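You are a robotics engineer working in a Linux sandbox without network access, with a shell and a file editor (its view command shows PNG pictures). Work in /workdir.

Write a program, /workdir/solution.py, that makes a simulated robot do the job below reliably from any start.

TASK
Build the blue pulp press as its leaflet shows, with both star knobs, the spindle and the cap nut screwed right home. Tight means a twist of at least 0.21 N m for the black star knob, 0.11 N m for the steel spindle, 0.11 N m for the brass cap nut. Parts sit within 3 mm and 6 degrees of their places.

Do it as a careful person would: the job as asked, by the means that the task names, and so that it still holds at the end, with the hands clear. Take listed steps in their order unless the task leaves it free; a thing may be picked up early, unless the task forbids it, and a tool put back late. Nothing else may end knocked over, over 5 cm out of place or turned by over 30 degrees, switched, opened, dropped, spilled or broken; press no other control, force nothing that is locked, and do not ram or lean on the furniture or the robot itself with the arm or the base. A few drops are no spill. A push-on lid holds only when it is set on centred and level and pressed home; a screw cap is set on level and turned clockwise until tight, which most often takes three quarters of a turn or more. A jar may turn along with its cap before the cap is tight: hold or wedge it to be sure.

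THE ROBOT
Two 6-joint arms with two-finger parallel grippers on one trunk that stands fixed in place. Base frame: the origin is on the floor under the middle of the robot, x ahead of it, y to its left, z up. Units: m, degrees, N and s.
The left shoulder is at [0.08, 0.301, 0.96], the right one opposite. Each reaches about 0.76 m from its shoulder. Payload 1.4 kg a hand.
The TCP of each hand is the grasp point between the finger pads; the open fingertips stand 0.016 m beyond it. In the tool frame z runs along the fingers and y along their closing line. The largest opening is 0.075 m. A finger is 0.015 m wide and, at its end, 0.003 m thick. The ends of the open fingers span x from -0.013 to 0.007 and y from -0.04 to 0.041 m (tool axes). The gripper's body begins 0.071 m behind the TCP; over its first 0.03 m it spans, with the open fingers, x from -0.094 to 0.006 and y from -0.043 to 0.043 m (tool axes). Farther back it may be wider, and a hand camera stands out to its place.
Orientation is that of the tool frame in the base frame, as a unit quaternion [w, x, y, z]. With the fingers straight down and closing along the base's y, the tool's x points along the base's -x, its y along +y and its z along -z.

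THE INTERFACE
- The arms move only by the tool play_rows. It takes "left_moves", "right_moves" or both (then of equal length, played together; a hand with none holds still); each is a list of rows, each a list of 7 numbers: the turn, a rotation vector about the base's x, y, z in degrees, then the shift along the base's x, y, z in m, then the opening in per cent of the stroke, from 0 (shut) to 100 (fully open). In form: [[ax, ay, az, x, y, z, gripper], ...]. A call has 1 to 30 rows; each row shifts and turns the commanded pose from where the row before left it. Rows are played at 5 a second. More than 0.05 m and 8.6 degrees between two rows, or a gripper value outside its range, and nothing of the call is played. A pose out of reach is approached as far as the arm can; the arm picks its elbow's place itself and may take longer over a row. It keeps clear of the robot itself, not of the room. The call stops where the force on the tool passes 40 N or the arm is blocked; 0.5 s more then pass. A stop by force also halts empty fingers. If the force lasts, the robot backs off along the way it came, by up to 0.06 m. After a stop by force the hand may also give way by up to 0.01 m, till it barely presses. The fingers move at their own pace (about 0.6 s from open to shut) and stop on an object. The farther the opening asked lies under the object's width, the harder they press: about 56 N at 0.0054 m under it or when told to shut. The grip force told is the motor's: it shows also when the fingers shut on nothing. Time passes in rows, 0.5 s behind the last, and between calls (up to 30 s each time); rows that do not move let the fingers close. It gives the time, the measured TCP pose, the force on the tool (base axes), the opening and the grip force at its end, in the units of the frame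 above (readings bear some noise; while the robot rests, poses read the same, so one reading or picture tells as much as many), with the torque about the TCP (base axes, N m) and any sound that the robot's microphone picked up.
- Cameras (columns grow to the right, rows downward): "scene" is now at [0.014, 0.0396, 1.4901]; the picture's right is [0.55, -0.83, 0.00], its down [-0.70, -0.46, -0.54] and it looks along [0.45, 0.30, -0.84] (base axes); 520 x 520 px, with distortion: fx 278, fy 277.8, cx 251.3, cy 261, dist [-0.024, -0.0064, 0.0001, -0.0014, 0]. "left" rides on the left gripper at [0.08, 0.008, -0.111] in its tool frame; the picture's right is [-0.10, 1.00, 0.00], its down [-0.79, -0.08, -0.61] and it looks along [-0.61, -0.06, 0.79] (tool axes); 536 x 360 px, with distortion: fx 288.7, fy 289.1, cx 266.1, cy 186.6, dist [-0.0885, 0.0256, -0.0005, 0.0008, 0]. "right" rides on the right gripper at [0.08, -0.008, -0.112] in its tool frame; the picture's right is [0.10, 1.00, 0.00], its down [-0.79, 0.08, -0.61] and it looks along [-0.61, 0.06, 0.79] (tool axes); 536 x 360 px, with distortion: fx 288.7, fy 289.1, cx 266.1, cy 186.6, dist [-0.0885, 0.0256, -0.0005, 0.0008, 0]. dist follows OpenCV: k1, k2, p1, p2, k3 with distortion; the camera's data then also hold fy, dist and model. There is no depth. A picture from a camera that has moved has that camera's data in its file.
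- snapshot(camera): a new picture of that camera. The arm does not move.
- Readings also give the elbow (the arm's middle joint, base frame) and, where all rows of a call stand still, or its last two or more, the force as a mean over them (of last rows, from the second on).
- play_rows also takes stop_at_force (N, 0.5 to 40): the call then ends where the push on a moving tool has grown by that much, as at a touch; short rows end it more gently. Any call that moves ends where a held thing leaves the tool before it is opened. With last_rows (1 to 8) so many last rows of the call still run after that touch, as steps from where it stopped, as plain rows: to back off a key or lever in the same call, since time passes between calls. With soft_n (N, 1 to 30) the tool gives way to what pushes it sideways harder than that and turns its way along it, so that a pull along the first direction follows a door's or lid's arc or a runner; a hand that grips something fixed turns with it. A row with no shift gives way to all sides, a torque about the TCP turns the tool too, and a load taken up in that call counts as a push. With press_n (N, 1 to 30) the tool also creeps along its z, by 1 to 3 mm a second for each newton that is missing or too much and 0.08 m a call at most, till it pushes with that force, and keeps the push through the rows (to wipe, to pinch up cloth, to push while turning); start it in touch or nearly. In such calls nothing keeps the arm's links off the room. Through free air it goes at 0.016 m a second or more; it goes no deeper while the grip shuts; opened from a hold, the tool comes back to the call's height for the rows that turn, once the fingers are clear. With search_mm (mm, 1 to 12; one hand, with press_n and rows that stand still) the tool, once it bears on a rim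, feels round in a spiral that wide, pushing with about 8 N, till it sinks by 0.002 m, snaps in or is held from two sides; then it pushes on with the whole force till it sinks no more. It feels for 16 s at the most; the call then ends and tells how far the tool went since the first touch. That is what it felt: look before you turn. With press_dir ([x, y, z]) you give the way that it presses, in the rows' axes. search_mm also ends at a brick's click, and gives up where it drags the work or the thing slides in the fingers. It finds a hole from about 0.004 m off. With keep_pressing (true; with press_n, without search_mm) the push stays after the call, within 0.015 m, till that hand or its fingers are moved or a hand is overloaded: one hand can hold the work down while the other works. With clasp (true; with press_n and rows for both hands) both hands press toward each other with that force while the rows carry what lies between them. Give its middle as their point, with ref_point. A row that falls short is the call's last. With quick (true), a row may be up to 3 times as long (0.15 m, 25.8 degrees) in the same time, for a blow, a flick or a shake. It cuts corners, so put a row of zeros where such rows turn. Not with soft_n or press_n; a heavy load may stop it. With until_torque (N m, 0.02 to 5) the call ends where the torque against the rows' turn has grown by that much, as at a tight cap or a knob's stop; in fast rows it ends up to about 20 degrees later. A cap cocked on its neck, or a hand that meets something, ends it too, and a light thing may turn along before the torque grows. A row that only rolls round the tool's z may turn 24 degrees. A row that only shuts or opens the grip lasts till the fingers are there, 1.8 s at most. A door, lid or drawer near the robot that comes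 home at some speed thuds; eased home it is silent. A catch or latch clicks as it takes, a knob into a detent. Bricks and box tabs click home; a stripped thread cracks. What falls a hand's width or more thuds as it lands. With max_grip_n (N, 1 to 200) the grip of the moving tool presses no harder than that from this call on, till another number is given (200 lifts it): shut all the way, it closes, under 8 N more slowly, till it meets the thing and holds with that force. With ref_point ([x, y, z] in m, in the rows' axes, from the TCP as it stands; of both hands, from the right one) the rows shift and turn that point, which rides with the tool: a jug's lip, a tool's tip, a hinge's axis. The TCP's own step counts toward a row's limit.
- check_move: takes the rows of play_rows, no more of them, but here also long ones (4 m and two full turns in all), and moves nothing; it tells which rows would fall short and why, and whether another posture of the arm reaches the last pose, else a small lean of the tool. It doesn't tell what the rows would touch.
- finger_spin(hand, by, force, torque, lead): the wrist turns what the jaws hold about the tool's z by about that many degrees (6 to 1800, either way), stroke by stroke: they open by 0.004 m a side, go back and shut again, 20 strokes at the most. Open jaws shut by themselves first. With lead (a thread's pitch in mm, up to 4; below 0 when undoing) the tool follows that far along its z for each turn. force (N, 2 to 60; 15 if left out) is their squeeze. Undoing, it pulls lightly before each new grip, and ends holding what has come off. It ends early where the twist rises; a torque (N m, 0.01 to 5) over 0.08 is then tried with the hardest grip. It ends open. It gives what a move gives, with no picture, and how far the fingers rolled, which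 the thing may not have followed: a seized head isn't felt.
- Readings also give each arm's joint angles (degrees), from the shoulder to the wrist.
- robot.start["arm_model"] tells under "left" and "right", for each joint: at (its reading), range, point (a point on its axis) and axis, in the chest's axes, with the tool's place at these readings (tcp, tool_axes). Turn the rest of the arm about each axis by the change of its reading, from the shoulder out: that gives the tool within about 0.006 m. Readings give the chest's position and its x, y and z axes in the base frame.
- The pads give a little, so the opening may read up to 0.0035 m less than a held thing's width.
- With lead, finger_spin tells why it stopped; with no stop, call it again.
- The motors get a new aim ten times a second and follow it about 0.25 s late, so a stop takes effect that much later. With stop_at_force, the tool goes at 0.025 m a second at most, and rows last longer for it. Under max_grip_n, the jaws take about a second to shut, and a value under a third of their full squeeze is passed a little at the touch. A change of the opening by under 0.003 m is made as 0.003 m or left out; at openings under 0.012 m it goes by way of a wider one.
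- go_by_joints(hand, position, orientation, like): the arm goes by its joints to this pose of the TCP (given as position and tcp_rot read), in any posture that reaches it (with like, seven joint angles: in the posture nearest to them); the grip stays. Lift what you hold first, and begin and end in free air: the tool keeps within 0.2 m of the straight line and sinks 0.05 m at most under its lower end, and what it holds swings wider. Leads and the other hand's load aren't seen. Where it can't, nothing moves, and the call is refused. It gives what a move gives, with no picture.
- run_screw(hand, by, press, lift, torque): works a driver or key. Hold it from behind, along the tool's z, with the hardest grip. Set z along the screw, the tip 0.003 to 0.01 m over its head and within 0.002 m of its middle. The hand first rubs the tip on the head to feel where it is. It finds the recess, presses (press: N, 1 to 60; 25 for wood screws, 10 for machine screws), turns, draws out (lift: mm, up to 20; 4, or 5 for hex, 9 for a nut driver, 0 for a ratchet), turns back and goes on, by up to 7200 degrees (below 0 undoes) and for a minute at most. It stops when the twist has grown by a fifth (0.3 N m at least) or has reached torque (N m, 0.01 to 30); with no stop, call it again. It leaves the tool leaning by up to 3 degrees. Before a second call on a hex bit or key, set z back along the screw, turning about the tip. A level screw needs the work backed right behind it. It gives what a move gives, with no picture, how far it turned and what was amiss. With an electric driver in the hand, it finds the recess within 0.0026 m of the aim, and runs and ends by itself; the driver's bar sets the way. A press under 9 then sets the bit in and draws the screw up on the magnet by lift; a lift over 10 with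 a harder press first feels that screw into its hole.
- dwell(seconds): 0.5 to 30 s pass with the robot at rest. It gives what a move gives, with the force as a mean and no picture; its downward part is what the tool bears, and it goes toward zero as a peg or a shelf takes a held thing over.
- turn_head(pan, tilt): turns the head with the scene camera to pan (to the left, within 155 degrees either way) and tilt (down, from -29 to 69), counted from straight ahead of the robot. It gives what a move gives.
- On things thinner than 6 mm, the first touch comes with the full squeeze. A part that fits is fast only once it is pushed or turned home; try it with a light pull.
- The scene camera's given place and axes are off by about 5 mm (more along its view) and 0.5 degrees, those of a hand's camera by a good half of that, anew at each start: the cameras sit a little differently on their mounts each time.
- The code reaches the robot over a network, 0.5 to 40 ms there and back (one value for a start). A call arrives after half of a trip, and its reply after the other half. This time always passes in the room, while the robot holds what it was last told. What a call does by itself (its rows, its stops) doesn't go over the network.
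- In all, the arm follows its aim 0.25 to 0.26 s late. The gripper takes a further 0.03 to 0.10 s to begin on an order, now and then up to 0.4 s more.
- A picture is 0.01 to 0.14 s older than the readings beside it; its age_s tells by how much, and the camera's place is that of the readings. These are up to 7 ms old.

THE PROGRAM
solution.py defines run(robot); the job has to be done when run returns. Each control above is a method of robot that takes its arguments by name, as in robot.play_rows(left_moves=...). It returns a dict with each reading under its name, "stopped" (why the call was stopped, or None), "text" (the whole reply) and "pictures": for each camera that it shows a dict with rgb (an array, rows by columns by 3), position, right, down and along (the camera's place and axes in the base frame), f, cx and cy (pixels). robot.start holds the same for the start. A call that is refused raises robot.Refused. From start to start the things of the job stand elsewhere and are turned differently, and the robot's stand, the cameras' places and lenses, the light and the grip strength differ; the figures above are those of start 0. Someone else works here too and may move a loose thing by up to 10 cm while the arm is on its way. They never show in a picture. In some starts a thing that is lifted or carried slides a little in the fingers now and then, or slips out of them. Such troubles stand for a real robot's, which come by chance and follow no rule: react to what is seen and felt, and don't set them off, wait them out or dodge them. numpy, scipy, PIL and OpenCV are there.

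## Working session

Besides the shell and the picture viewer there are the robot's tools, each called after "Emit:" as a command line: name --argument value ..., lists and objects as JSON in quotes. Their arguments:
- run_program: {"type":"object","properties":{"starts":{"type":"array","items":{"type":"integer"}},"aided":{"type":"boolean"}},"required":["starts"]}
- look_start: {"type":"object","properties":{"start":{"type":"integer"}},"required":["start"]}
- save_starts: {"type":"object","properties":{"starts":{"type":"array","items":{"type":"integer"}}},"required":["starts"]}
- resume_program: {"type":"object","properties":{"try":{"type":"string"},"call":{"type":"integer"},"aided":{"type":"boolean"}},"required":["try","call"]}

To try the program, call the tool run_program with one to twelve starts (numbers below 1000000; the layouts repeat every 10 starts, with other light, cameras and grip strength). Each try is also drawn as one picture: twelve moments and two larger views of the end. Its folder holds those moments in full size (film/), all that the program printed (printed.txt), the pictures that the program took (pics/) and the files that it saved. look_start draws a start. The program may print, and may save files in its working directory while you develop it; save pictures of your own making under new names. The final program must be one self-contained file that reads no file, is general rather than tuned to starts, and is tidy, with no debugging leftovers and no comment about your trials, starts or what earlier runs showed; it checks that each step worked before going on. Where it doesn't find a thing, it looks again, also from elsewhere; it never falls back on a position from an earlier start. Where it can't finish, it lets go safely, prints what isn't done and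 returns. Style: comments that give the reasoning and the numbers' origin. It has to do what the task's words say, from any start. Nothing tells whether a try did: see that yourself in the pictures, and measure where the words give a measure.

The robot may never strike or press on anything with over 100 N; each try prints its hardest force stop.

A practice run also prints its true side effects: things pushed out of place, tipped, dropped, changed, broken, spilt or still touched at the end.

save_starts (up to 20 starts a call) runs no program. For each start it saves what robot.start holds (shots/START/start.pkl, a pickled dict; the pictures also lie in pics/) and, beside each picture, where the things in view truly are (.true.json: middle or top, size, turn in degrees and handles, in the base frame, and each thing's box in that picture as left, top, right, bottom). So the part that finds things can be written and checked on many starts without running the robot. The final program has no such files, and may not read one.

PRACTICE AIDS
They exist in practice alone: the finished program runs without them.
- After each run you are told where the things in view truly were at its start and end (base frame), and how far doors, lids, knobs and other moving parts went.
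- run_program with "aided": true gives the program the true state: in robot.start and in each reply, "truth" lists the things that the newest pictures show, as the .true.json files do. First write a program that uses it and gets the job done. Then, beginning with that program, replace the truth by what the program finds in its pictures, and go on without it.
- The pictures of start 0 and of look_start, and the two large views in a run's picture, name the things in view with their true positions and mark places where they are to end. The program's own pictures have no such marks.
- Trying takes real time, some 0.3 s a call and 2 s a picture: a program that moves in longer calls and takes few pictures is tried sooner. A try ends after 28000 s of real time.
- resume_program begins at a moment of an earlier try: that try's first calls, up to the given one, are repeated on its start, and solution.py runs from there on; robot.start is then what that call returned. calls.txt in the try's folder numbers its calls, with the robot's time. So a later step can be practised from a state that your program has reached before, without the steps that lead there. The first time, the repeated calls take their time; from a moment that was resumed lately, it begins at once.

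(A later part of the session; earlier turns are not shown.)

```bash
cd /workdir && ls && wc -l src/*.py && cat src/10_shapes.py src/20_parts.py
```

```text
F.pkl
G.pkl
a1.py
a2.py
a3.py
a4.py
a5.py
a6.py
a7.py
a8.py
a9.py
b1.py
b2.py
b3.py
b4.py
b5.py
build.py
c1.py
c2.py
c3.py
c4.py
c5.py
c6.py
cams.pkl
cams2.pkl
cl.py
d1.py
d2.py
d3.py
d4.py
d5.py
d6.py
d7.py
d8.py
d9.py
dev
e.py
ed.py
exp
kin.py
lay.py
lay2.py
lays.pkl
lint.py
m1.py
m2.py
m3.py
m4.py
m5.py
m6.py
m7.py
m8.py
m9.py
mk_lay.py
mock.py
off.py
old
p1.py
p2.py
p3.py
pics
plot.py
r1.py
resume.txt
rk.py
rk2.py
rk3.py
runs
s1.py
s2.py
s3.py
s4.py
s5.py
s6.py
s7.py
s8.py
sh.py
sh2.py
sheet.py
shots
solution.py
sp.pkl
sp2.pkl
spd.py
src
start0
util.py
v.py
v2.py
v3.py
   342 src/10_shapes.py
    88 src/20_parts.py
   148 src/30_kinematics.py
   173 src/40_vision.py
   213 src/45_search.py
   231 src/50_arm.py
   169 src/60_room.py
   350 src/70_survey.py
   207 src/75_planning.py
   294 src/80_handling.py
    80 src/85_screwing.py
   143 src/90_run.py
  2438 total
"""Builds the blue pulp press in the order of its leaflet.

Lengths are in m and angles in degrees, but shapes are drawn up in mm. A pose is a
4 x 4 matrix; most functions also take whole stacks of them.
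"""
import copy
import functools
import itertools
from typing import NamedTuple

import cv2
import numpy as np
from scipy.optimize import least_squares
from scipy.sparse.csgraph import dijkstra
from scipy.spatial import ConvexHull, cKDTree
from scipy.spatial.distance import cdist
from scipy.spatial.transform import Rotation

MM = 0.001


# ---------------------------------------------------------------------------- poses

def shift(x=0.0, y=0.0, z=0.0):
    x, y, z = np.broadcast_arrays(x, y, z)
    T = np.tile(np.eye(4), x.shape + (1, 1))
    T[..., :3, 3] = np.stack([x, y, z], -1)
    return T


def turn(axis, degrees):
    a = np.radians(degrees)
    i, j = {"x": (1, 2), "y": (2, 0), "z": (0, 1)}[axis]
    T = np.tile(np.eye(4), np.shape(a) + (1, 1))
    T[..., i, i] = T[..., j, j] = np.cos(a)
    T[..., j, i], T[..., i, j] = np.sin(a), -np.sin(a)
    return T


def pose(R, p):
    T = shift(*np.moveaxis(np.asarray(p, float), -1, 0))
    T[..., :3, :3] = R
    return T


def inverse(T):
    R = np.swapaxes(T[..., :3, :3], -1, -2)
    return pose(R, -(R @ T[..., :3, 3:])[..., 0])


def squared(T):
    """T with its axes at right angles again; rounding errors would grow with each update."""
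    U, _, V = np.linalg.svd(T[:3, :3])
    return pose(U @ V, T[:3, 3])


def carried(T, points):
    """Points of the frame T, in the frame that T is given in."""
    moved = np.asarray(points) @ np.swapaxes(T[..., :3, :3], -1, -2)
    return moved + (T[..., :3, 3] if np.ndim(points) == 1 else T[..., None, :3, 3])


def nudged(T, twist):
    """T turned about its own origin (twist[:3]) and shifted (twist[3:]), in outer axes."""
    R = Rotation.from_rotvec(twist[..., :3], degrees=True).as_matrix()
    return pose(R @ T[..., :3, :3], T[..., :3, 3] + twist[..., 3:])


def gap(A, B):
    """The twist that takes pose A to pose B."""
    R = B[..., :3, :3] @ np.swapaxes(A[..., :3, :3], -1, -2)
    return np.concatenate([Rotation.from_matrix(R).as_rotvec(degrees=True),
                           B[..., :3, 3] - A[..., :3, 3]], -1)


def norm(v):
    return np.sqrt(np.sum(np.square(v), -1))


def unit(v):
    return v / (norm(v)[..., None] + 1e-12)


def bearing(v):
    return np.degrees(np.arctan2(v[..., 1], v[..., 0]))


def wrapped(angle, period=360):
    return (angle + period / 2) % period - period / 2


def lean(T):
    """Angle between a pose's z and the vertical."""
    return np.degrees(np.arccos(np.clip(T[..., 2, 2], -1, 1)))


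def grid(*axes):
    return [a.ravel() for a in np.meshgrid(*axes, indexing="ij")]


class Frame:
    """A pose that may ride on another: a part on the press or in a hand, a hand's camera."""

    def __init__(self, local, parent=None):
        self.local, self.parent = local, parent

    @property
    def T(self):
        return self.local if self.parent is None else self.parent.T @ self.local

    @T.setter
    def T(self, T):
        self.local = squared(T if self.parent is None else inverse(self.parent.T) @ T)

    def attach(self, parent):
        T, self.parent = self.T, parent
        self.T = T

    def chain(self):
        return [self] + (self.parent.chain() if self.parent else [])


# --------------------------------------------------------------------------- solids
# One description of each thing serves for its edges in a picture, for what it hides
# and for the room that the arms have to leave it.

EDGE_STEP = 2 * MM      # about 3 px in a hand's close view: samples are near independent


def steps(length, least=2):
    """Evenly spread fractions along an edge."""
    n = max(least, int(length / EDGE_STEP))
    return (np.arange(n)[:, None] + 0.5) / n


class Tube:
    """A cylinder or cone about z. `seen` lists the edges worth matching: the rims at its
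    bottom and top, the bore's rims over and under, and the sides."""

    def __init__(self, z0, z1, r, bore=0, top=None, at=np.eye(4), seen="btous"):
        self.z0, self.z1, self.r0, self.bore = z0 * MM, z1 * MM, r * MM, bore * MM
        self.r1 = self.r0 if top is None else top * MM
        self.at, self.seen = at, seen

    def radius(self, z):
        return self.r0 + (self.r1 - self.r0) * (z - self.z0) / (self.z1 - self.z0)

    @staticmethod
    def ring(r, z):
        a = 2 * np.pi * steps(2 * np.pi * r, 12)
        c, s = np.cos(a), np.sin(a)
        return np.c_[r * c, r * s, z + 0 * a], np.c_[-s, c, 0 * a]

    def rims(self):
        for key, r, z in (("b", self.r0, self.z0), ("t", self.r1, self.z1),
                          ("o", self.bore, self.z1), ("u", self.bore, self.z0)):
            if key in self.seen and r > 0:
                yield self.ring(r, z)

    def skin(self):
        heights = np.linspace(self.z0, self.z1, 2 + int((self.z1 - self.z0) / (15 * MM)))
        return np.concatenate([self.ring(self.radius(z), z)[0][::4] for z in heights])

    def sides(self, eye):
        r, d = self.radius(eye[2]), norm(eye[:2])
        if "s" in self.seen and abs(r) < d:
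            for a in np.arctan2(eye[1], eye[0]) + np.array([-1, 1]) * np.arccos(r / d):
                u = np.array([np.cos(a), np.sin(a)])
                yield segment(np.r_[self.r0 * u, self.z0], np.r_[self.r1 * u, self.z1])

    def blocks(self, P, D, slack):
        """Whether the segments from P to P + D run through it, deeper than `slack`."""
        dz = np.where(np.abs(D[:, 2]) < 1e-9, 1e-9, D[:, 2])
        ends = (np.array([[self.z0 + slack], [self.z1 - slack]]) - P[:, 2]) / dz
        t0, t1 = np.maximum(ends.min(0), 0), np.minimum(ends.max(0), 1)
        p, d = P[:, :2], D[:, :2]
        nearest = np.clip(-(p * d).sum(1) / ((d * d).sum(1) + 1e-15), t0, t1)
        t = np.stack([t0, nearest, t1])
        r = norm(p + d * t[..., None])
        inside = (r < self.radius(P[:, 2] + t * dz) - slack).any(0)
        return (t1 > t0) & inside & (r.max(0) > (self.bore + slack if self.bore else -1))

    def distance(self, P):
        r, z = norm(P[:, :2]), P[:, 2]
        aside = r - self.radius(np.clip(z, self.z0, self.z1))
        return outside(np.maximum(aside, self.bore - r) if self.bore else aside,
                       np.maximum(z - self.z1, self.z0 - z))


class Hull:
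    """The convex body round some points, with no edges to match."""

    def __init__(self, corners, at=np.eye(4)):
        self.corners, self.at = np.array(corners) * MM, at
        self.planes = np.unique(ConvexHull(self.corners).equations.round(9), axis=0)

    def rims(self):
        return ()

    def sides(self, eye):
        return ()

    def skin(self):
        return self.corners

    def blocks(self, P, D, slack):
        rate = D @ self.planes[:, :3].T
        rate[np.abs(rate) < 1e-9] = 1e-9
        t = -(P @ self.planes[:, :3].T + self.planes[:, 3] + slack) / rate
        return np.where(rate < 0, t, 0).max(1) < np.where(rate > 0, t, 1).min(1).clip(None, 1)

    def distance(self, P):
        return (P @ self.planes[:, :3].T + self.planes[:, 3]).max(1)


class Prism(Hull):
    """A convex outline drawn up along z."""

    def __init__(self, z0, z1, outline, at=np.eye(4), seen="bts"):
        super().__init__([(x, y, z) for z in (z0, z1) for x, y in outline], at)
        self.loops, self.seen = self.corners.reshape(2, -1, 3), seen

    def rims(self):
        for key, loop in zip("bt", self.loops):
            if key in self.seen:
                sides = np.roll(loop, -1, 0) - loop
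                run = np.r_[0, np.cumsum(norm(sides))]
                along = steps(run[-1])[:, 0] * run[-1]
                i = np.searchsorted(run, along) - 1
                yield loop[i] + unit(sides[i]) * (along - run[i])[:, None], unit(sides[i])

    def sides(self, eye):
        if "s" in self.seen:
            low, high = self.loops
            a = wrapped(bearing(low - eye) - bearing(low.mean(0) - eye))
            for i in (a.argmin(), a.argmax()):
                yield segment(low[i], high[i])

    def skin(self):
        return np.concatenate([self.corners] + [P[::5] for P, _ in self.rims()])


class Outline(Hull):
    """A line of edges that hides nothing."""

    def __init__(self, corners, at=np.eye(4)):
        self.corners, self.at = np.array(corners) * MM, at

    def rims(self):
        return [segment(a, b) for a, b in zip(self.corners, self.corners[1:])]

    def blocks(self, P, D, slack):
        return np.zeros(len(P), bool)

    def distance(self, P):
        return np.ones(len(P))


def segment(a, b):
    t = steps(norm(b - a))
    return a + t * (b - a), np.tile(unit(b - a), (len(t), 1))


def outside(a, b):
    """Distance from a body, given the distances across it and along it."""
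    return np.where((a > 0) & (b > 0), np.hypot(a, b), np.maximum(a, b))


def rounded(centres, r):
    """Outline round circles of radius r whose centres are listed anticlockwise."""
    c = np.array(centres, float)
    facing = bearing(np.roll(c, -1, 0) - c) - 90
    points = []
    for centre, start, end in zip(c, np.roll(facing, 1), facing):
        a = np.radians(start + np.linspace(0, (end - start) % 360, 5))
        points += list(centre + r * np.c_[np.cos(a), np.sin(a)])
    return points


def box(x0, x1, y0, y1, r=0):
    corners = [(x1 - r, y0 + r), (x1 - r, y1 - r), (x0 + r, y1 - r), (x0 + r, y0 + r)]
    return rounded(corners, r) if r else corners


def at(x=0, y=0, z=0):
    return shift(x * MM, y * MM, z * MM)


class Shape:
    """Solids that make up one rigid thing."""

    def __init__(self, *solids):
        self.solids = [(s, inverse(s.at)) for s in solids]
        self.skin = np.concatenate([carried(s.at, s.skin()) for s in solids])
        self.centre = (self.skin.min(0) + self.skin.max(0)) / 2
        self.radius = norm(self.skin - self.centre).max()
        self.rims = [(np.zeros((0, 3)),) * 2]
        for s in solids:
            middle = s.skin().mean(0)[2]
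            for P, tangent in s.rims():
                # Where a rim only runs through a neighbouring solid there is no edge.
                probe = carried(s.at, P + [0, 0, MM] * np.sign(middle - P[:, 2:]))
                open_ = np.ones(len(P), bool)
                for other, back in self.solids:
                    if other is not s:
                        open_ &= other.distance(carried(back, probe)) > -0.1 * MM
                self.rims.append((carried(s.at, P[open_]), tangent[open_] @ s.at[:3, :3].T))

    def edges(self, eye):
        """Points on its edges as seen from `eye`, and the edges' directions there."""
        found = self.rims + [(carried(s.at, P), tangent @ s.at[:3, :3].T)
                             for s, back in self.solids for P, tangent in s.sides(carried(back, eye))]
        return [np.concatenate(a) for a in zip(*found)]

    def hides(self, P, eye):
        hidden = np.zeros(len(P), bool)
        near = np.flatnonzero(passing(P, eye, self.centre[None])[:, 0] < self.radius + MM)
        for s, back in self.solids if len(near) else ():
            Q = carried(back, P[near])
            hidden[near] |= s.blocks(Q, carried(back, eye) - Q, 0.3 * MM)
        return hidden

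    def distance(self, P):
        return np.min([s.distance(carried(back, P)) for s, back in self.solids], 0)


def passing(P, eye, centres):
    """How near the lines of sight from `eye` to the points P pass the centres."""
    D, C = P - eye, centres - eye
    along, length = D @ C.T, (D * D).sum(1)[:, None] + 1e-12
    t = np.clip(along / length, 0, 1)
    return np.sqrt(np.maximum((C * C).sum(1) - 2 * t * along + t * t * length, 0))


class Thing(Frame):
    def __init__(self, name, shape, T, parent=None):
        super().__init__(T, parent)
        self.name, self.shape = name, shape

    def hides(self, P, eye):
        back = inverse(self.T)
        return self.shape.hides(carried(back, P), carried(back, eye))


# ------------------------------------------------------------------------ the press
# Sizes in mm, measured in close pictures of the parts. Each part's origin is the middle
# of its underside as it sits in the press. The base's x runs through both rods and its
# tongue points along -y.

RODS = (-75, 75)
ROD_TOP = 176
CUP_RING = -82.4

SHAPES = {
    "base": Shape(
        Prism(0, 11.5, box(-97.7, 97.7, -53.7, 53.7, 18), seen="bt"),
        Prism(0, 11.5, box(-30.8, 30.8, -112.7, 0, 18), seen="bt"),
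        Tube(11.5, 16.8, 24.5, 22.4, at=at(y=CUP_RING), seen="o"),
        Tube(11.5, 46, 39.2, top=30.3, seen="bs"),
        Tube(46, 52.5, 48.4, seen=""),
        Tube(46, 61, 51.7, 48.2, seen="btos"),
        *[Tube(11.5, 62, 15.4, top=11.9, at=at(x)) for x in RODS],
        *[Tube(62, ROD_TOP, 4, at=at(x), seen="ts") for x in RODS]),
    "cup": Shape(Tube(1.4, 32.4, 20, 19.9, top=23, seen="btos"), Tube(0, 2, 19, seen="")),
    "dish": Shape(
        Tube(0, 21.6, 46, 43, seen="btos"), Tube(0, 4, 43, seen="t"), Tube(4, 13, 3, seen="s"),
        Tube(45, 74.8, 6.8, 3.2, at=at(z=7.7) @ turn("x", 90), seen="tos"),
        *[Prism(4, 12, box(35, 43, -4, 4), at=turn("z", a), seen="")
          for a in (45, 135, 225, 315)]),
    "disc": Shape(Tube(0, 14, 29, 4.1)),
    "basket": Shape(Tube(0, 60, 34, 31)),
    "ram": Shape(Tube(0, 8, 30), Tube(8, 60, 10.6)),
    "pillar": Shape(Tube(0, 80, 10, 5.3)),
    "yoke": Shape(
        Prism(0, 18, box(-66, -10, -10, 10), seen="bt"),
        Prism(0, 18, box(10, 66, -10, 10), seen="bt"),
        Tube(0, 18, 17.9, 8, seen="bts"), Tube(18, 22, 13, 9, seen="btos"),
        *[Tube(0, 18, 14.9, 4.5, at=at(x)) for x in RODS]),
    "knob": Shape(
        Prism(7, 21, rounded([(10.8 * np.sin(a), -10.8 * np.cos(a))
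                              for a in np.radians(range(0, 360, 72))], 5.7)),
        Tube(0, 7, 9, seen="bs"), Tube(20.5, 21, 4, seen="t")),
    "spindle": Shape(
        Tube(0, 2, 4.8, top=6.4, seen="b"), Tube(2, 37, 6.5, seen="s"), Tube(37, 53, 14.2),
        Tube(53, 76, 4.9, seen="ts"), Tube(76, 86, 2.9, seen="ts")),
    "wheel": Shape(Tube(0.5, 7.5, 40, 31), Tube(0, 23.7, 13.1, 5.4, seen="tos")),
    "nut": Shape(Tube(0, 12, 12.5), Tube(12, 15.8, 11.1, top=9, seen="s"),
                 Tube(15.8, 19.6, 9, top=3, seen="s")),
    "holder": Shape(
        Prism(0, 7.5, box(-26, 26, -75, 75, 6), seen="bt"),
        Tube(7.5, 47, 14, 8, at=at(y=52), seen="btos"),
        *[Tube(7.5, 30, 3.5, at=at(y=y), seen="") for y in (-4, -54)]),
    "leaflet": Shape(
        Prism(-8, 0, box(-213, 213, -5, 320), at=at(z=6) @ turn("x", 56), seen=""),
        Outline([(-213, 100, 0), (-213, 0, 0), (213, 0, 0), (213, 100, 0)],
                at=at(z=6) @ turn("x", 52))),
}


class Part(NamedTuple):
    """How a part is held and where it goes; lengths in mm."""
    pinch: float        # height at which the fingers take it
    width: float        # its width there
    squeeze: float      # N
    weight: float       # N, from its size and material
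    host: str           # the part that guides it to its place
    seats: list         # that place, in the host's frame
    entry: float        # height over the seat at which the host begins to guide it
    play: float         # how far off centre it still goes in
    turns: int = 0      # how many turned positions look and fit alike; 0 for a round part
    thread: float = 0   # height over the seat at which it stops sliding and must be turned
    pitch: float = 0
    tight: float = 0    # N m, as the task asks


# In the order of the leaflet.
PARTS = {
    "cup": Part(24, 45, 12, 0.2, "base", [at(y=CUP_RING, z=11.5)], 5.3, 2),
    "dish": Part(16, 6, 40, 0.8, "base", [at(z=52.5)], 8.5, 2, turns=1),
    "disc": Part(12.5, 58, 25, 0.3, "dish", [at(z=4)], 9, 1),
    "basket": Part(48, 68, 25, 0.8, "dish", [at(z=4)], 14, 1),
    "ram": Part(54, 21, 30, 0.3, "basket", [at(z=14)], 46, 1),
    "pillar": Part(60, 20, 30, 0.5, "base", [at(x, z=62) for x in RODS], ROD_TOP - 62, 1.3),
    "yoke": Part(15, 36, 40, 0.8, "base", [at(z=142)], ROD_TOP - 142, 0.8, turns=2),
    "knob": Part(15.5, 32, 20, 0.2, "base", [at(x, z=160) for x in RODS], ROD_TOP - 160, 1,
                 thread=7.5, pitch=1.25, tight=0.21),
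    "spindle": Part(47, 29, 30, 0.8, "yoke", [at(z=-15)], 37, 1, thread=16, pitch=3, tight=0.11),
    "wheel": Part(21, 26, 30, 0.4, "spindle", [at(z=53)], 33, 1),
    "nut": Part(14, 25, 20, 0.3, "spindle", [at(z=77)], 9, 1, thread=6, pitch=1, tight=0.11),
}
```

```bash
cd /workdir && cat src/40_vision.py
```

```text
# --------------------------------------------------------------------------- pictures

class View:
    """A picture, the frame of its camera, and the hands and arms that stood in its way."""

    def __init__(self, picture, camera, hands, balls):
        self.rgb, self.camera, self.hands, self.balls = picture["rgb"], camera, hands, balls
        self.focal = np.array([picture["f"], picture["fy"]])
        self.middle = np.array([picture["cx"], picture["cy"]])
        self.lens = picture["dist"]
        self.size = np.array(self.rgb.shape[1::-1])
        self.slope = slopes(self.rgb)

    @property
    def eye(self):
        return self.camera.T[:3, 3]

    def project(self, P):
        """Pixels of points; those behind the camera or far aside land outside the picture."""
        C = carried(inverse(self.camera.T), P)
        xy = C[..., :2] / np.maximum(C[..., 2:], 1e-6)
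        x, y, rr = xy[..., 0], xy[..., 1], np.square(xy).sum(-1)
        k1, k2, p1, p2, k3 = self.lens
        bent = (xy * (1 + rr * (k1 + rr * (k2 + rr * k3)))[..., None]
                + np.stack([2 * p1 * x * y + p2 * (rr + 2 * x * x),
                            2 * p2 * x * y + p1 * (rr + 2 * y * y)], -1))
        return np.where((rr < 2.2)[..., None], bent * self.focal + self.middle, -99.0)

    def inside(self, uv):
        return ((uv > 3) & (uv < self.size - 4)).all(-1)

    def shows(self, P, things):
        """Which of the points are in the picture with nothing in front of them."""
        shown = self.inside(self.project(P))
        shown[shown] = in_sight(P[shown], self.eye, self.hands + list(things), self.balls)
        return shown

    def edges(self, thing, things):
        """A thing's visible edge points, their pixels, the normals there, and how much each
        counts: samples that lie within 3 px of each other tell nothing new."""
        T = thing.T
        P, tangent = thing.shape.edges(carried(inverse(T), self.eye))
        P, tangent = carried(T, P), tangent @ T[:3, :3].T
        shown = self.shows(P, things)
        P, tangent = P[shown], tangent[shown]
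        uv = self.project(P)
        along = (self.project(P + 0.1 * EDGE_STEP * tangent) - uv) * 10
        return P, uv, unit(along)[:, ::-1] * [-1, 1], np.minimum(norm(along) / 3, 1)

    def contrast(self, uv, normal):
        """The colour's slope across and along the expected edges."""
        gx, gy = (sampled(g, uv) for g in self.slope)
        nx, ny = normal[..., :1], normal[..., 1:]
        return norm(gx * nx + gy * ny), norm(gx * ny - gy * nx)

    def match(self, uv, normal, reach):
        """Offset to the best edge within `reach` px along each normal, and its clearness."""
        offsets = np.arange(-reach, reach + 0.01, 0.5)
        a, b = self.contrast(uv[:, None] + offsets[:, None] * normal[:, None], normal[:, None])
        peak = np.zeros(a.shape, bool)
        peak[:, 1:-1] = (a[:, 1:-1] > a[:, :-2]) & (a[:, 1:-1] >= a[:, 2:])
        merit = (peak & (a > 1.5 * b)) * np.minimum(a, CLEAR_EDGE)
        merit = merit * np.exp(-2 * (offsets / reach) ** 2)
        i, j = np.arange(len(uv)), merit.argmax(1).clip(1, len(offsets) - 2)
        before, top, after = a[i, j - 1], a[i, j], a[i, j + 1]
        summit = 0.25 * (before - after) / np.minimum(before - 2 * top + after, -1e-9)
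        found = merit[i, j] > 0
        return (np.where(found, offsets[j] + summit, 0),
                found * np.clip((top - FAINT_EDGE) / (CLEAR_EDGE - FAINT_EDGE), 0, 1))


# Slopes as a share of the local brightness for each px: the cameras' grain stays under the
# first figure, and the outline of a white part on the white table reaches about half the second.
FAINT_EDGE, CLEAR_EDGE = 0.02, 0.09


def slopes(rgb):
    smooth = cv2.GaussianBlur(rgb.astype(np.float32), (0, 0), 0.7)
    level = cv2.GaussianBlur(smooth.mean(2), (0, 0), 3)[..., None] + 30
    return [cv2.Scharr(smooth, -1, *d) / (32 * level) for d in ((1, 0), (0, 1))]


def sampled(image, uv):
    """An image's values at a table of pixels."""
    return cv2.remap(image, uv.astype(np.float32), None, cv2.INTER_LINEAR)


def in_sight(P, eye, things, balls):
    clear = (passing(P, eye, balls[:, :3]) > balls[:, 3]).all(1)
    for thing in things:
        clear[clear] = ~thing.hides(P[clear], eye)
    return clear


def spread(turns=(0, 0, 0), shifts=(0, 0, 0)):
    """How far a frame may be off: one column of twist for each unit of its prior."""
    return np.diag(np.r_[np.broadcast_to(turns, 3), np.broadcast_to(shifts, 3) * MM])


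def fit(views, subjects, things, freedom, reaches=(8, 8, 5, 5, 3, 3, 2, 2)):
    """Moves the frames in `freedom` till the subjects' edges lie on those of the pictures.

    `things` may hide them. Returns the share of each subject's edges that was found, the
    length of edge in view (in samples), and each frame's remaining covariance.
    """
    ends = np.cumsum([A.shape[1] for A in freedom.values()])
    blocks = {frame: slice(end - A.shape[1], end)
              for (frame, A), end in zip(freedom.items(), ends)}
    state = np.zeros(ends[-1])
    for reach in reaches:
        rows, offsets, weights = [np.zeros((0, len(state)))], [[]], [[]]
        found, in_view = dict.fromkeys(subjects, 0), dict.fromkeys(subjects, 1e-9)
        for view, thing in itertools.product(views, subjects):
            P, uv, normal, share = view.edges(thing, things)
            if len(P) == 0:
                continue
            offset, clear = view.match(uv, normal, reach)
            found[thing] += share @ ((np.abs(offset) < 1) * np.minimum(4 * clear, 1))
            in_view[thing] += share.sum()
            pull = np.stack([((view.project(P + 1e-5 * e) - uv) * normal).sum(1) / 1e-5
                             for e in np.eye(3)], 1)
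            J = np.zeros((len(P), len(state)))
            for sign, chain in ((1, thing.chain()), (-1, view.camera.chain())):
                for frame in (f for f in chain if f in freedom):
                    lever = np.radians(np.cross(P - frame.T[:3, 3], pull))
                    J[:, blocks[frame]] += sign * np.c_[lever, pull] @ freedom[frame]
            rows.append(J), offsets.append(offset), weights.append(share * clear)
        J, offset, weight = map(np.concatenate, (rows, offsets, weights))
        step = np.zeros(len(state))
        for _ in range(4):
            w = weight / (1 + ((offset - J @ step) / (reach / 4)) ** 2)
            information = J.T @ (J * w[:, None]) + np.eye(len(state))
            step = np.linalg.solve(information, J.T @ (w * offset) - state)
        state += step
        changes = {f: inverse(f.T) @ nudged(f.T, A @ step[blocks[f]]) for f, A in freedom.items()}
        for frame, change in changes.items():
            frame.local = squared(frame.local @ change)
    doubt = np.linalg.inv(information)
    return ({t: found[t] / in_view[t] for t in subjects}, in_view,
            {f: A @ doubt[blocks[f], blocks[f]] @ A.T for f, A in freedom.items()})


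def hunt(views, subjects, things, frame, twists):
    """Gives `frame` the one of many small twists that lays most edges on the pictures'."""
    motions = nudged(frame.T, twists) @ inverse(frame.T)
    merit = np.zeros(len(twists))
    for view in views:
        riding = frame in view.camera.chain()
        for thing in subjects:
            P, _, normal, share = view.edges(thing, things)
            every = max(1, len(P) // 120)
            if len(P):
                uv = view.project(carried(inverse(motions) if riding else motions, P[::every]))
                a, b = view.contrast(uv, normal[None, ::every])
                merit += every * np.clip(a - b, 0, CLEAR_EDGE / 2) @ share[::every]
    frame.T = nudged(frame.T, twists[merit.argmax()])


def twist_grid(*directions):
    """All sums of multiples: each direction is (twist, how many times either way)."""
    counts = grid(*[np.arange(-n, n + 1) for _, n in directions])
    return sum(np.outer(c, twist) for c, (twist, _) in zip(counts, directions))


def turning(axis, degrees, about=np.zeros(3)):
    """A small turn as a twist; `about` is its centre, from the frame's origin."""
    return degrees * np.r_[axis, np.radians(np.cross(about, axis))]


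def sliding(axis, mm):
    return np.r_[0, 0, 0, np.asarray(axis) * mm * MM]
```

```bash
cd /workdir && cat src/45_search.py
```

```text
# ------------------------------------------------------------ finding things on the table

# Ranges of brightness, warmth (log red over blue) and greenness, with the table as white.
MATERIALS = {
    "blue": ((0.15, 0.6), (-1.1, -0.4), (-0.05, 0.22)),
    "wood": ((0.4, 1.05), (0.35, 0.95), (-0.02, 0.14)),
    "brass": ((0.3, 1.3), (0.45, 2.5), (0.14, 0.8)),
    "red": ((0.15, 0.55), (0.6, 1.7), (-0.8, -0.22)),
    "black": ((-1, 0.35), (-0.25, 0.25), (-0.12, 0.18)),
    "steel": ((0.2, 2), (-0.25, 0.25), (-0.06, 0.22)),
    "white": ((0.55, 1.5), (-0.12, 0.12), (-0.06, 0.06)),
}
MADE_OF = dict(base="blue", yoke="blue", holder="wood", ram="wood", nut="brass", wheel="red",
               knob="black", cup="white", disc="white", dish="steel", basket="steel",
               pillar="steel", spindle="steel")


def tints(view, centre):
    """A picture's brightness, warmth and greenness against the table round `centre`."""
    x, y = grid(*[np.linspace(-0.3, 0.3, 40)] * 2)
    P = centre + np.c_[x, y, 0 * x]
    smooth = cv2.GaussianBlur(view.rgb.astype(np.float32), (0, 0), 0.8)
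    uv = view.project(P[view.shows(P, [])])
    seen = sampled(smooth, uv[None])[0] if len(uv) > 50 else smooth.reshape(-1, 3)
    seen = seen[np.argsort(seen.sum(1))]
    rgb = smooth / np.median(seen[int(0.55 * len(seen)):int(0.9 * len(seen))], 0)
    r, g, b = np.log(rgb + 0.02).transpose(2, 0, 1)
    return np.dstack([rgb.mean(2), r - b, g - (r + b) / 2])


def likeness(tint, material):
    """1 inside a material's ranges, fading to 0 just outside."""
    low, high = np.array(MATERIALS[material], np.float32).T
    return np.clip(1 - (np.maximum(low - tint, tint - high) / [0.08, 0.1, 0.04]).max(-1), 0, 1)


def innards(shape):
    """Points well inside a shape: from any side they show its colour."""
    low, high = shape.skin.min(0), shape.skin.max(0)
    P = np.random.default_rng(0).uniform(low, high, (4000, 3))
    depth = -shape.distance(P)
    return P[depth > min(0.5 * depth.max(), 3 * MM)][:40]


class Chart:
    """Pictures laid on level planes over the table and averaged. An edge or a colour stays
    sharp only on the plane at its own height, so a shape can be slid over all of them."""

    CELL = 2 * MM

    def __init__(self, views, origin, size, known=()):
        self.views, self.origin = views, origin
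        self.cells = (np.array(size) / (4 * self.CELL)).astype(int) * 4
        self.tints = [tints(v, origin[:3, 3]) for v in views]
        self.open = [self.unblocked(v, known) for v in views]
        self.layers = {}

    def place(self, i, j, z=0.0):
        """The pose of cell (i, j), which counts along the origin's x and y."""
        middle = (self.cells - 1) / 2
        return self.origin @ shift((i - middle[0]) * self.CELL, (j - middle[1]) * self.CELL, z)

    def unblocked(self, view, known):
        """Where a picture shows neither the robot itself nor things that are known."""
        u, v = grid(*[np.arange(2, n, 4.0) for n in view.size])
        lens = np.c_[np.diag(view.focal), view.middle]
        xy = cv2.undistortPoints(np.c_[u, v][:, None], np.r_[lens, [[0, 0, 1]]], view.lens)[:, 0]
        rays = unit(np.c_[xy, np.ones(len(xy))]) @ view.camera.T[:3, :3].T
        far = (view.eye[2] - self.origin[2, 3]) / np.maximum(-rays[:, 2:], 0.2)
        clear = in_sight(view.eye + rays * far, view.eye, view.hands + list(known), view.balls)
        clear = cv2.erode(np.float32(clear.reshape(len(set(u)), -1).T), np.ones((3, 3)),
                          borderValue=0)
        return cv2.resize(clear, tuple(view.size))

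    def laid(self, z):
        """For each picture, its pixels on the plane at height z and how much they count."""
        i, j = np.meshgrid(*[np.arange(1.5, n, 4) for n in self.cells], indexing="ij")
        P = self.place(i, j, z)[..., :3, 3]
        for view, clear in zip(self.views, self.open):
            uv = view.project(P).astype(np.float32)
            sight = view.eye - P
            detail = view.focal[0] * MM * np.sqrt(np.abs(sight[..., 2]) / norm(sight) ** 3)
            weight = cv2.erode(np.float32(sampled(clear, uv) * np.minimum(detail, 0.8)),
                               np.ones((3, 3)))
            yield [cv2.resize(a, tuple(self.cells[::-1])) for a in (uv, weight)]

    def layer(self, z, cue):
        """The mean over the pictures of a cue on the plane at z mm."""
        if (z, cue) not in self.layers:
            total, weights = 0, 0.05
            for view, tint, (uv, weight) in zip(self.views, self.tints, self.laid(z * MM)):
                if cue == "edges":
                    # Complex numbers, their angle twice that of the edge's normal.
                    gy, gx = slopes(sampled(view.rgb, uv))
                    xx, yy, xy = (cv2.GaussianBlur((a * b).sum(2), (0, 0), 0.7)
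                                  for a, b in ((gx, gx), (gy, gy), (gx, gy)))
                    value = (xx - yy + 2j * xy) / (xx + yy + (2 * FAINT_EDGE) ** 2)
                elif cue == "glints":
                    # Bare steel is full of small lights and darks; shadows are smooth.
                    busy = np.minimum(np.hypot(*map(norm, view.slope)) / CLEAR_EDGE, 1)
                    bare = cv2.erode(np.float32(likeness(tint, "steel")), np.ones((3, 3)))
                    value = sampled(cv2.GaussianBlur(busy * bare, (0, 0), 1), uv)
                elif cue == "vivid":
                    value = np.float32(norm(sampled(tint, uv)[..., 1:] - [0, 0.05]) > 0.4)
                else:
                    value = likeness(sampled(tint, uv), cue)
                total, weights = total + value * weight, weights + weight
            self.layers[z, cue] = np.complex64(total / weights)
        return self.layers[z, cue]

    def slide(self, cue, P, factors=1):
        """For each cell, the mean of a cue at points P from it, each times its factor."""
        total, step = np.zeros(self.cells, np.complex64), 4 if cue == "edges" else 8
        for p, factor in zip(P, np.complex64(factors * np.ones(len(P)))):
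            layer = self.layer(step * int(round(p[2] / MM / step)), cue)
            d = np.rint(p[:2] / self.CELL).astype(int).clip(-self.cells, self.cells)
            here, there = (tuple(map(slice, np.maximum(e, 0), self.cells + np.minimum(e, 0)))
                           for e in (-d, d))
            total[here] += layer[there] * factor
        return total.real / len(P)

    def candidates(self, name, rest, yaws, count):
        """The likeliest poses of a part that rests as in `rest`, turned by one of the yaws."""
        shape = SHAPES[name]
        above = carried(inverse(rest), carried(rest, shape.centre) + [0, 0, 1])
        P, tangent = shape.edges(above)
        keep = ~shape.hides(P, above) & (np.abs(tangent @ rest[2, :3]) < 0.4)
        every = 1 + keep.sum() // 100
        P, tangent, inner = P[keep][::every], tangent[keep][::every], innards(shape)
        a = np.linspace(0, 2 * np.pi, 30, endpoint=False)
        round_it = shape.centre + np.c_[0 * a, 30 * np.sin(a), 58 * np.cos(a)] * MM
        merit = []
        for T in turn("z", np.array(yaws, float)) @ rest:
            if name == "spindle":
                # It mirrors the table and is too small to show an outline from afar.
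                merit.append(self.slide("glints", carried(T, inner))
                             - self.slide("glints", carried(T, round_it)))
            else:
                factors = -np.exp(-2j * np.radians(bearing(tangent @ T[:3, :3].T)))
                hue = self.slide(MADE_OF[name], carried(T, inner[:12]))
                merit.append(self.slide("edges", carried(T, P), factors) * np.minimum(hue / 0.6, 1))
        best, yaw, found = np.max(merit, 0), np.array(yaws)[np.argmax(merit, 0)], []
        while len(found) < count and best.max() > 0.03:
            i, j = np.unravel_index(best.argmax(), best.shape)
            found.append(self.place(i, j) @ turn("z", yaw[i, j]) @ rest)
            cv2.circle(best, (int(j), int(i)), int(0.6 * shape.radius / self.CELL), 0, -1)
        return found

    def colour_share(self, thing, things):
        """How much of a thing has its material's colour, where it is in sight."""
        P, shares = carried(thing.T, innards(thing.shape)), [[0]]
        for view, tint in zip(self.views, self.tints):
            uv = view.project(P[view.shows(P, things)])
            if len(uv):
                shares.append(likeness(sampled(tint, uv[None])[0], MADE_OF[thing.name]))
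        return np.concatenate(shares).mean()


# The spindle mirrors the table, so its outline is faint, and it is told by its regions. Each
# is a grid of mm along the axis and aside from it. The weights are for fine detail, contrast
# with the surroundings, lines across the axis, and being in sight at all; they were fitted to
# pictures of the spindle and of its look-alikes. The quiet round its tip tells its ends apart.
SPINDLE_REGIONS = [
    (range(2, 36, 3), (-3.5, 0, 3.5), (3.0, 1.4, 0, -1.4)),         # thread
    (range(3, 34, 4), (-6.5, 6.5), (3.0, 1.4, -1.4, -1.4)),
    ((40, 45, 50), range(-12, 13, 4), (2.1, 0.4, 0, -1.4)),         # collar
    (range(56, 76, 3), (-4, 0, 4), (1.9, 0.3, -1.4, -1.4)),         # shaft
    ((78, 81, 84), (-2, 2), (1.7, 5.9, -1.4, -1.4)),                # tip
    ((82, 87), (-7, 7), (-4.9, -1.5, 0, 0)),                        # next to them
    ((91,), (0,), (-1.2, -0.4, 0, 0)),
    (range(0, 34, 5), (-11, 11), (0, -0.5, 0, 0)),
    ((37, 45, 53), (-19, 19), (0, -0.5, 0, 0)),
    (range(58, 78, 4), (-9, 9), (0, -0.5, 0, 0)),
    ((-7,), (-4, 0, 4), (0, -0.5, 0, 0))]
COLLAR = Shape(Tube(36, 54, 15.5))


def steel_cues(view, centre):
    """Fine detail, contrast and the two components of lines, where a picture is colourless."""
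    gx, gy = view.slope
    xx, yy, xy = (cv2.GaussianBlur((a * b).sum(2), (0, 0), 1)
                  for a, b in ((gx, gx), (gy, gy), (gx, gy)))
    energy, tint = (xx + yy) / 2, tints(view, centre)
    grey = np.float32(likeness(tint, "steel"))
    bare = cv2.erode(grey, np.ones((3, 3)))
    around = cv2.medianBlur(np.uint8(np.clip(128 * tint[..., 0], 0, 255)), 41) / 128 + 0.02
    lines = bare / (energy + (1.5 * FAINT_EDGE) ** 2)
    return np.float32(np.dstack([bare * energy / (energy + (2 * FAINT_EDGE) ** 2),
                                 grey * np.minimum(np.abs(1 - tint[..., 0] / around) / 0.3, 1),
                                 lines * (xx - yy) / 2, lines * xy]))


def spindle_merits(view, things, poses, moves):
    """A table of the evidence for the spindle at each pose, shifted by each of the moves.
    One picture gives 5 to 12 where it is, and up to 5 by chance."""
    table = np.array([(z * MM, y * MM, *np.divide(weights, len(along) * len(aside)))
                      for along, aside, weights in SPINDLE_REGIONS for z in along for y in aside])
    on_collar = np.abs(table[:, :2] - [45 * MM, 0]) < [6 * MM, 13 * MM]
    cues, merits = steel_cues(view, poses[0, :3, 3]), np.zeros((len(poses), len(moves)))
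    for merit, T in zip(merits, poses):
        axis, middle = T[:3, 2], carried(T, [0, 0, 45 * MM])
        P = T[:3, 3] + table[:, :2] @ [axis, unit(np.cross(axis, middle - view.eye))]
        covered = Thing("collar", COLLAR, T).hides(P + 0.3 * (P - view.eye), view.eye)
        shown = view.shows(P, things) & (on_collar.all(1) | ~covered)
        if shown.any():
            twice = np.radians(2 * bearing(view.project(middle + MM * axis) - view.project(middle)))
            detail, contrast, lines, toll = table[shown, 2:].T
            weights = np.c_[detail, contrast, lines * np.cos(twice), lines * np.sin(twice)]
            seen = sampled(cues, view.project(P[shown] + moves[:, None]))
            merit += seen.reshape(len(moves), -1) @ weights.ravel() + toll.sum()
    return merits
```

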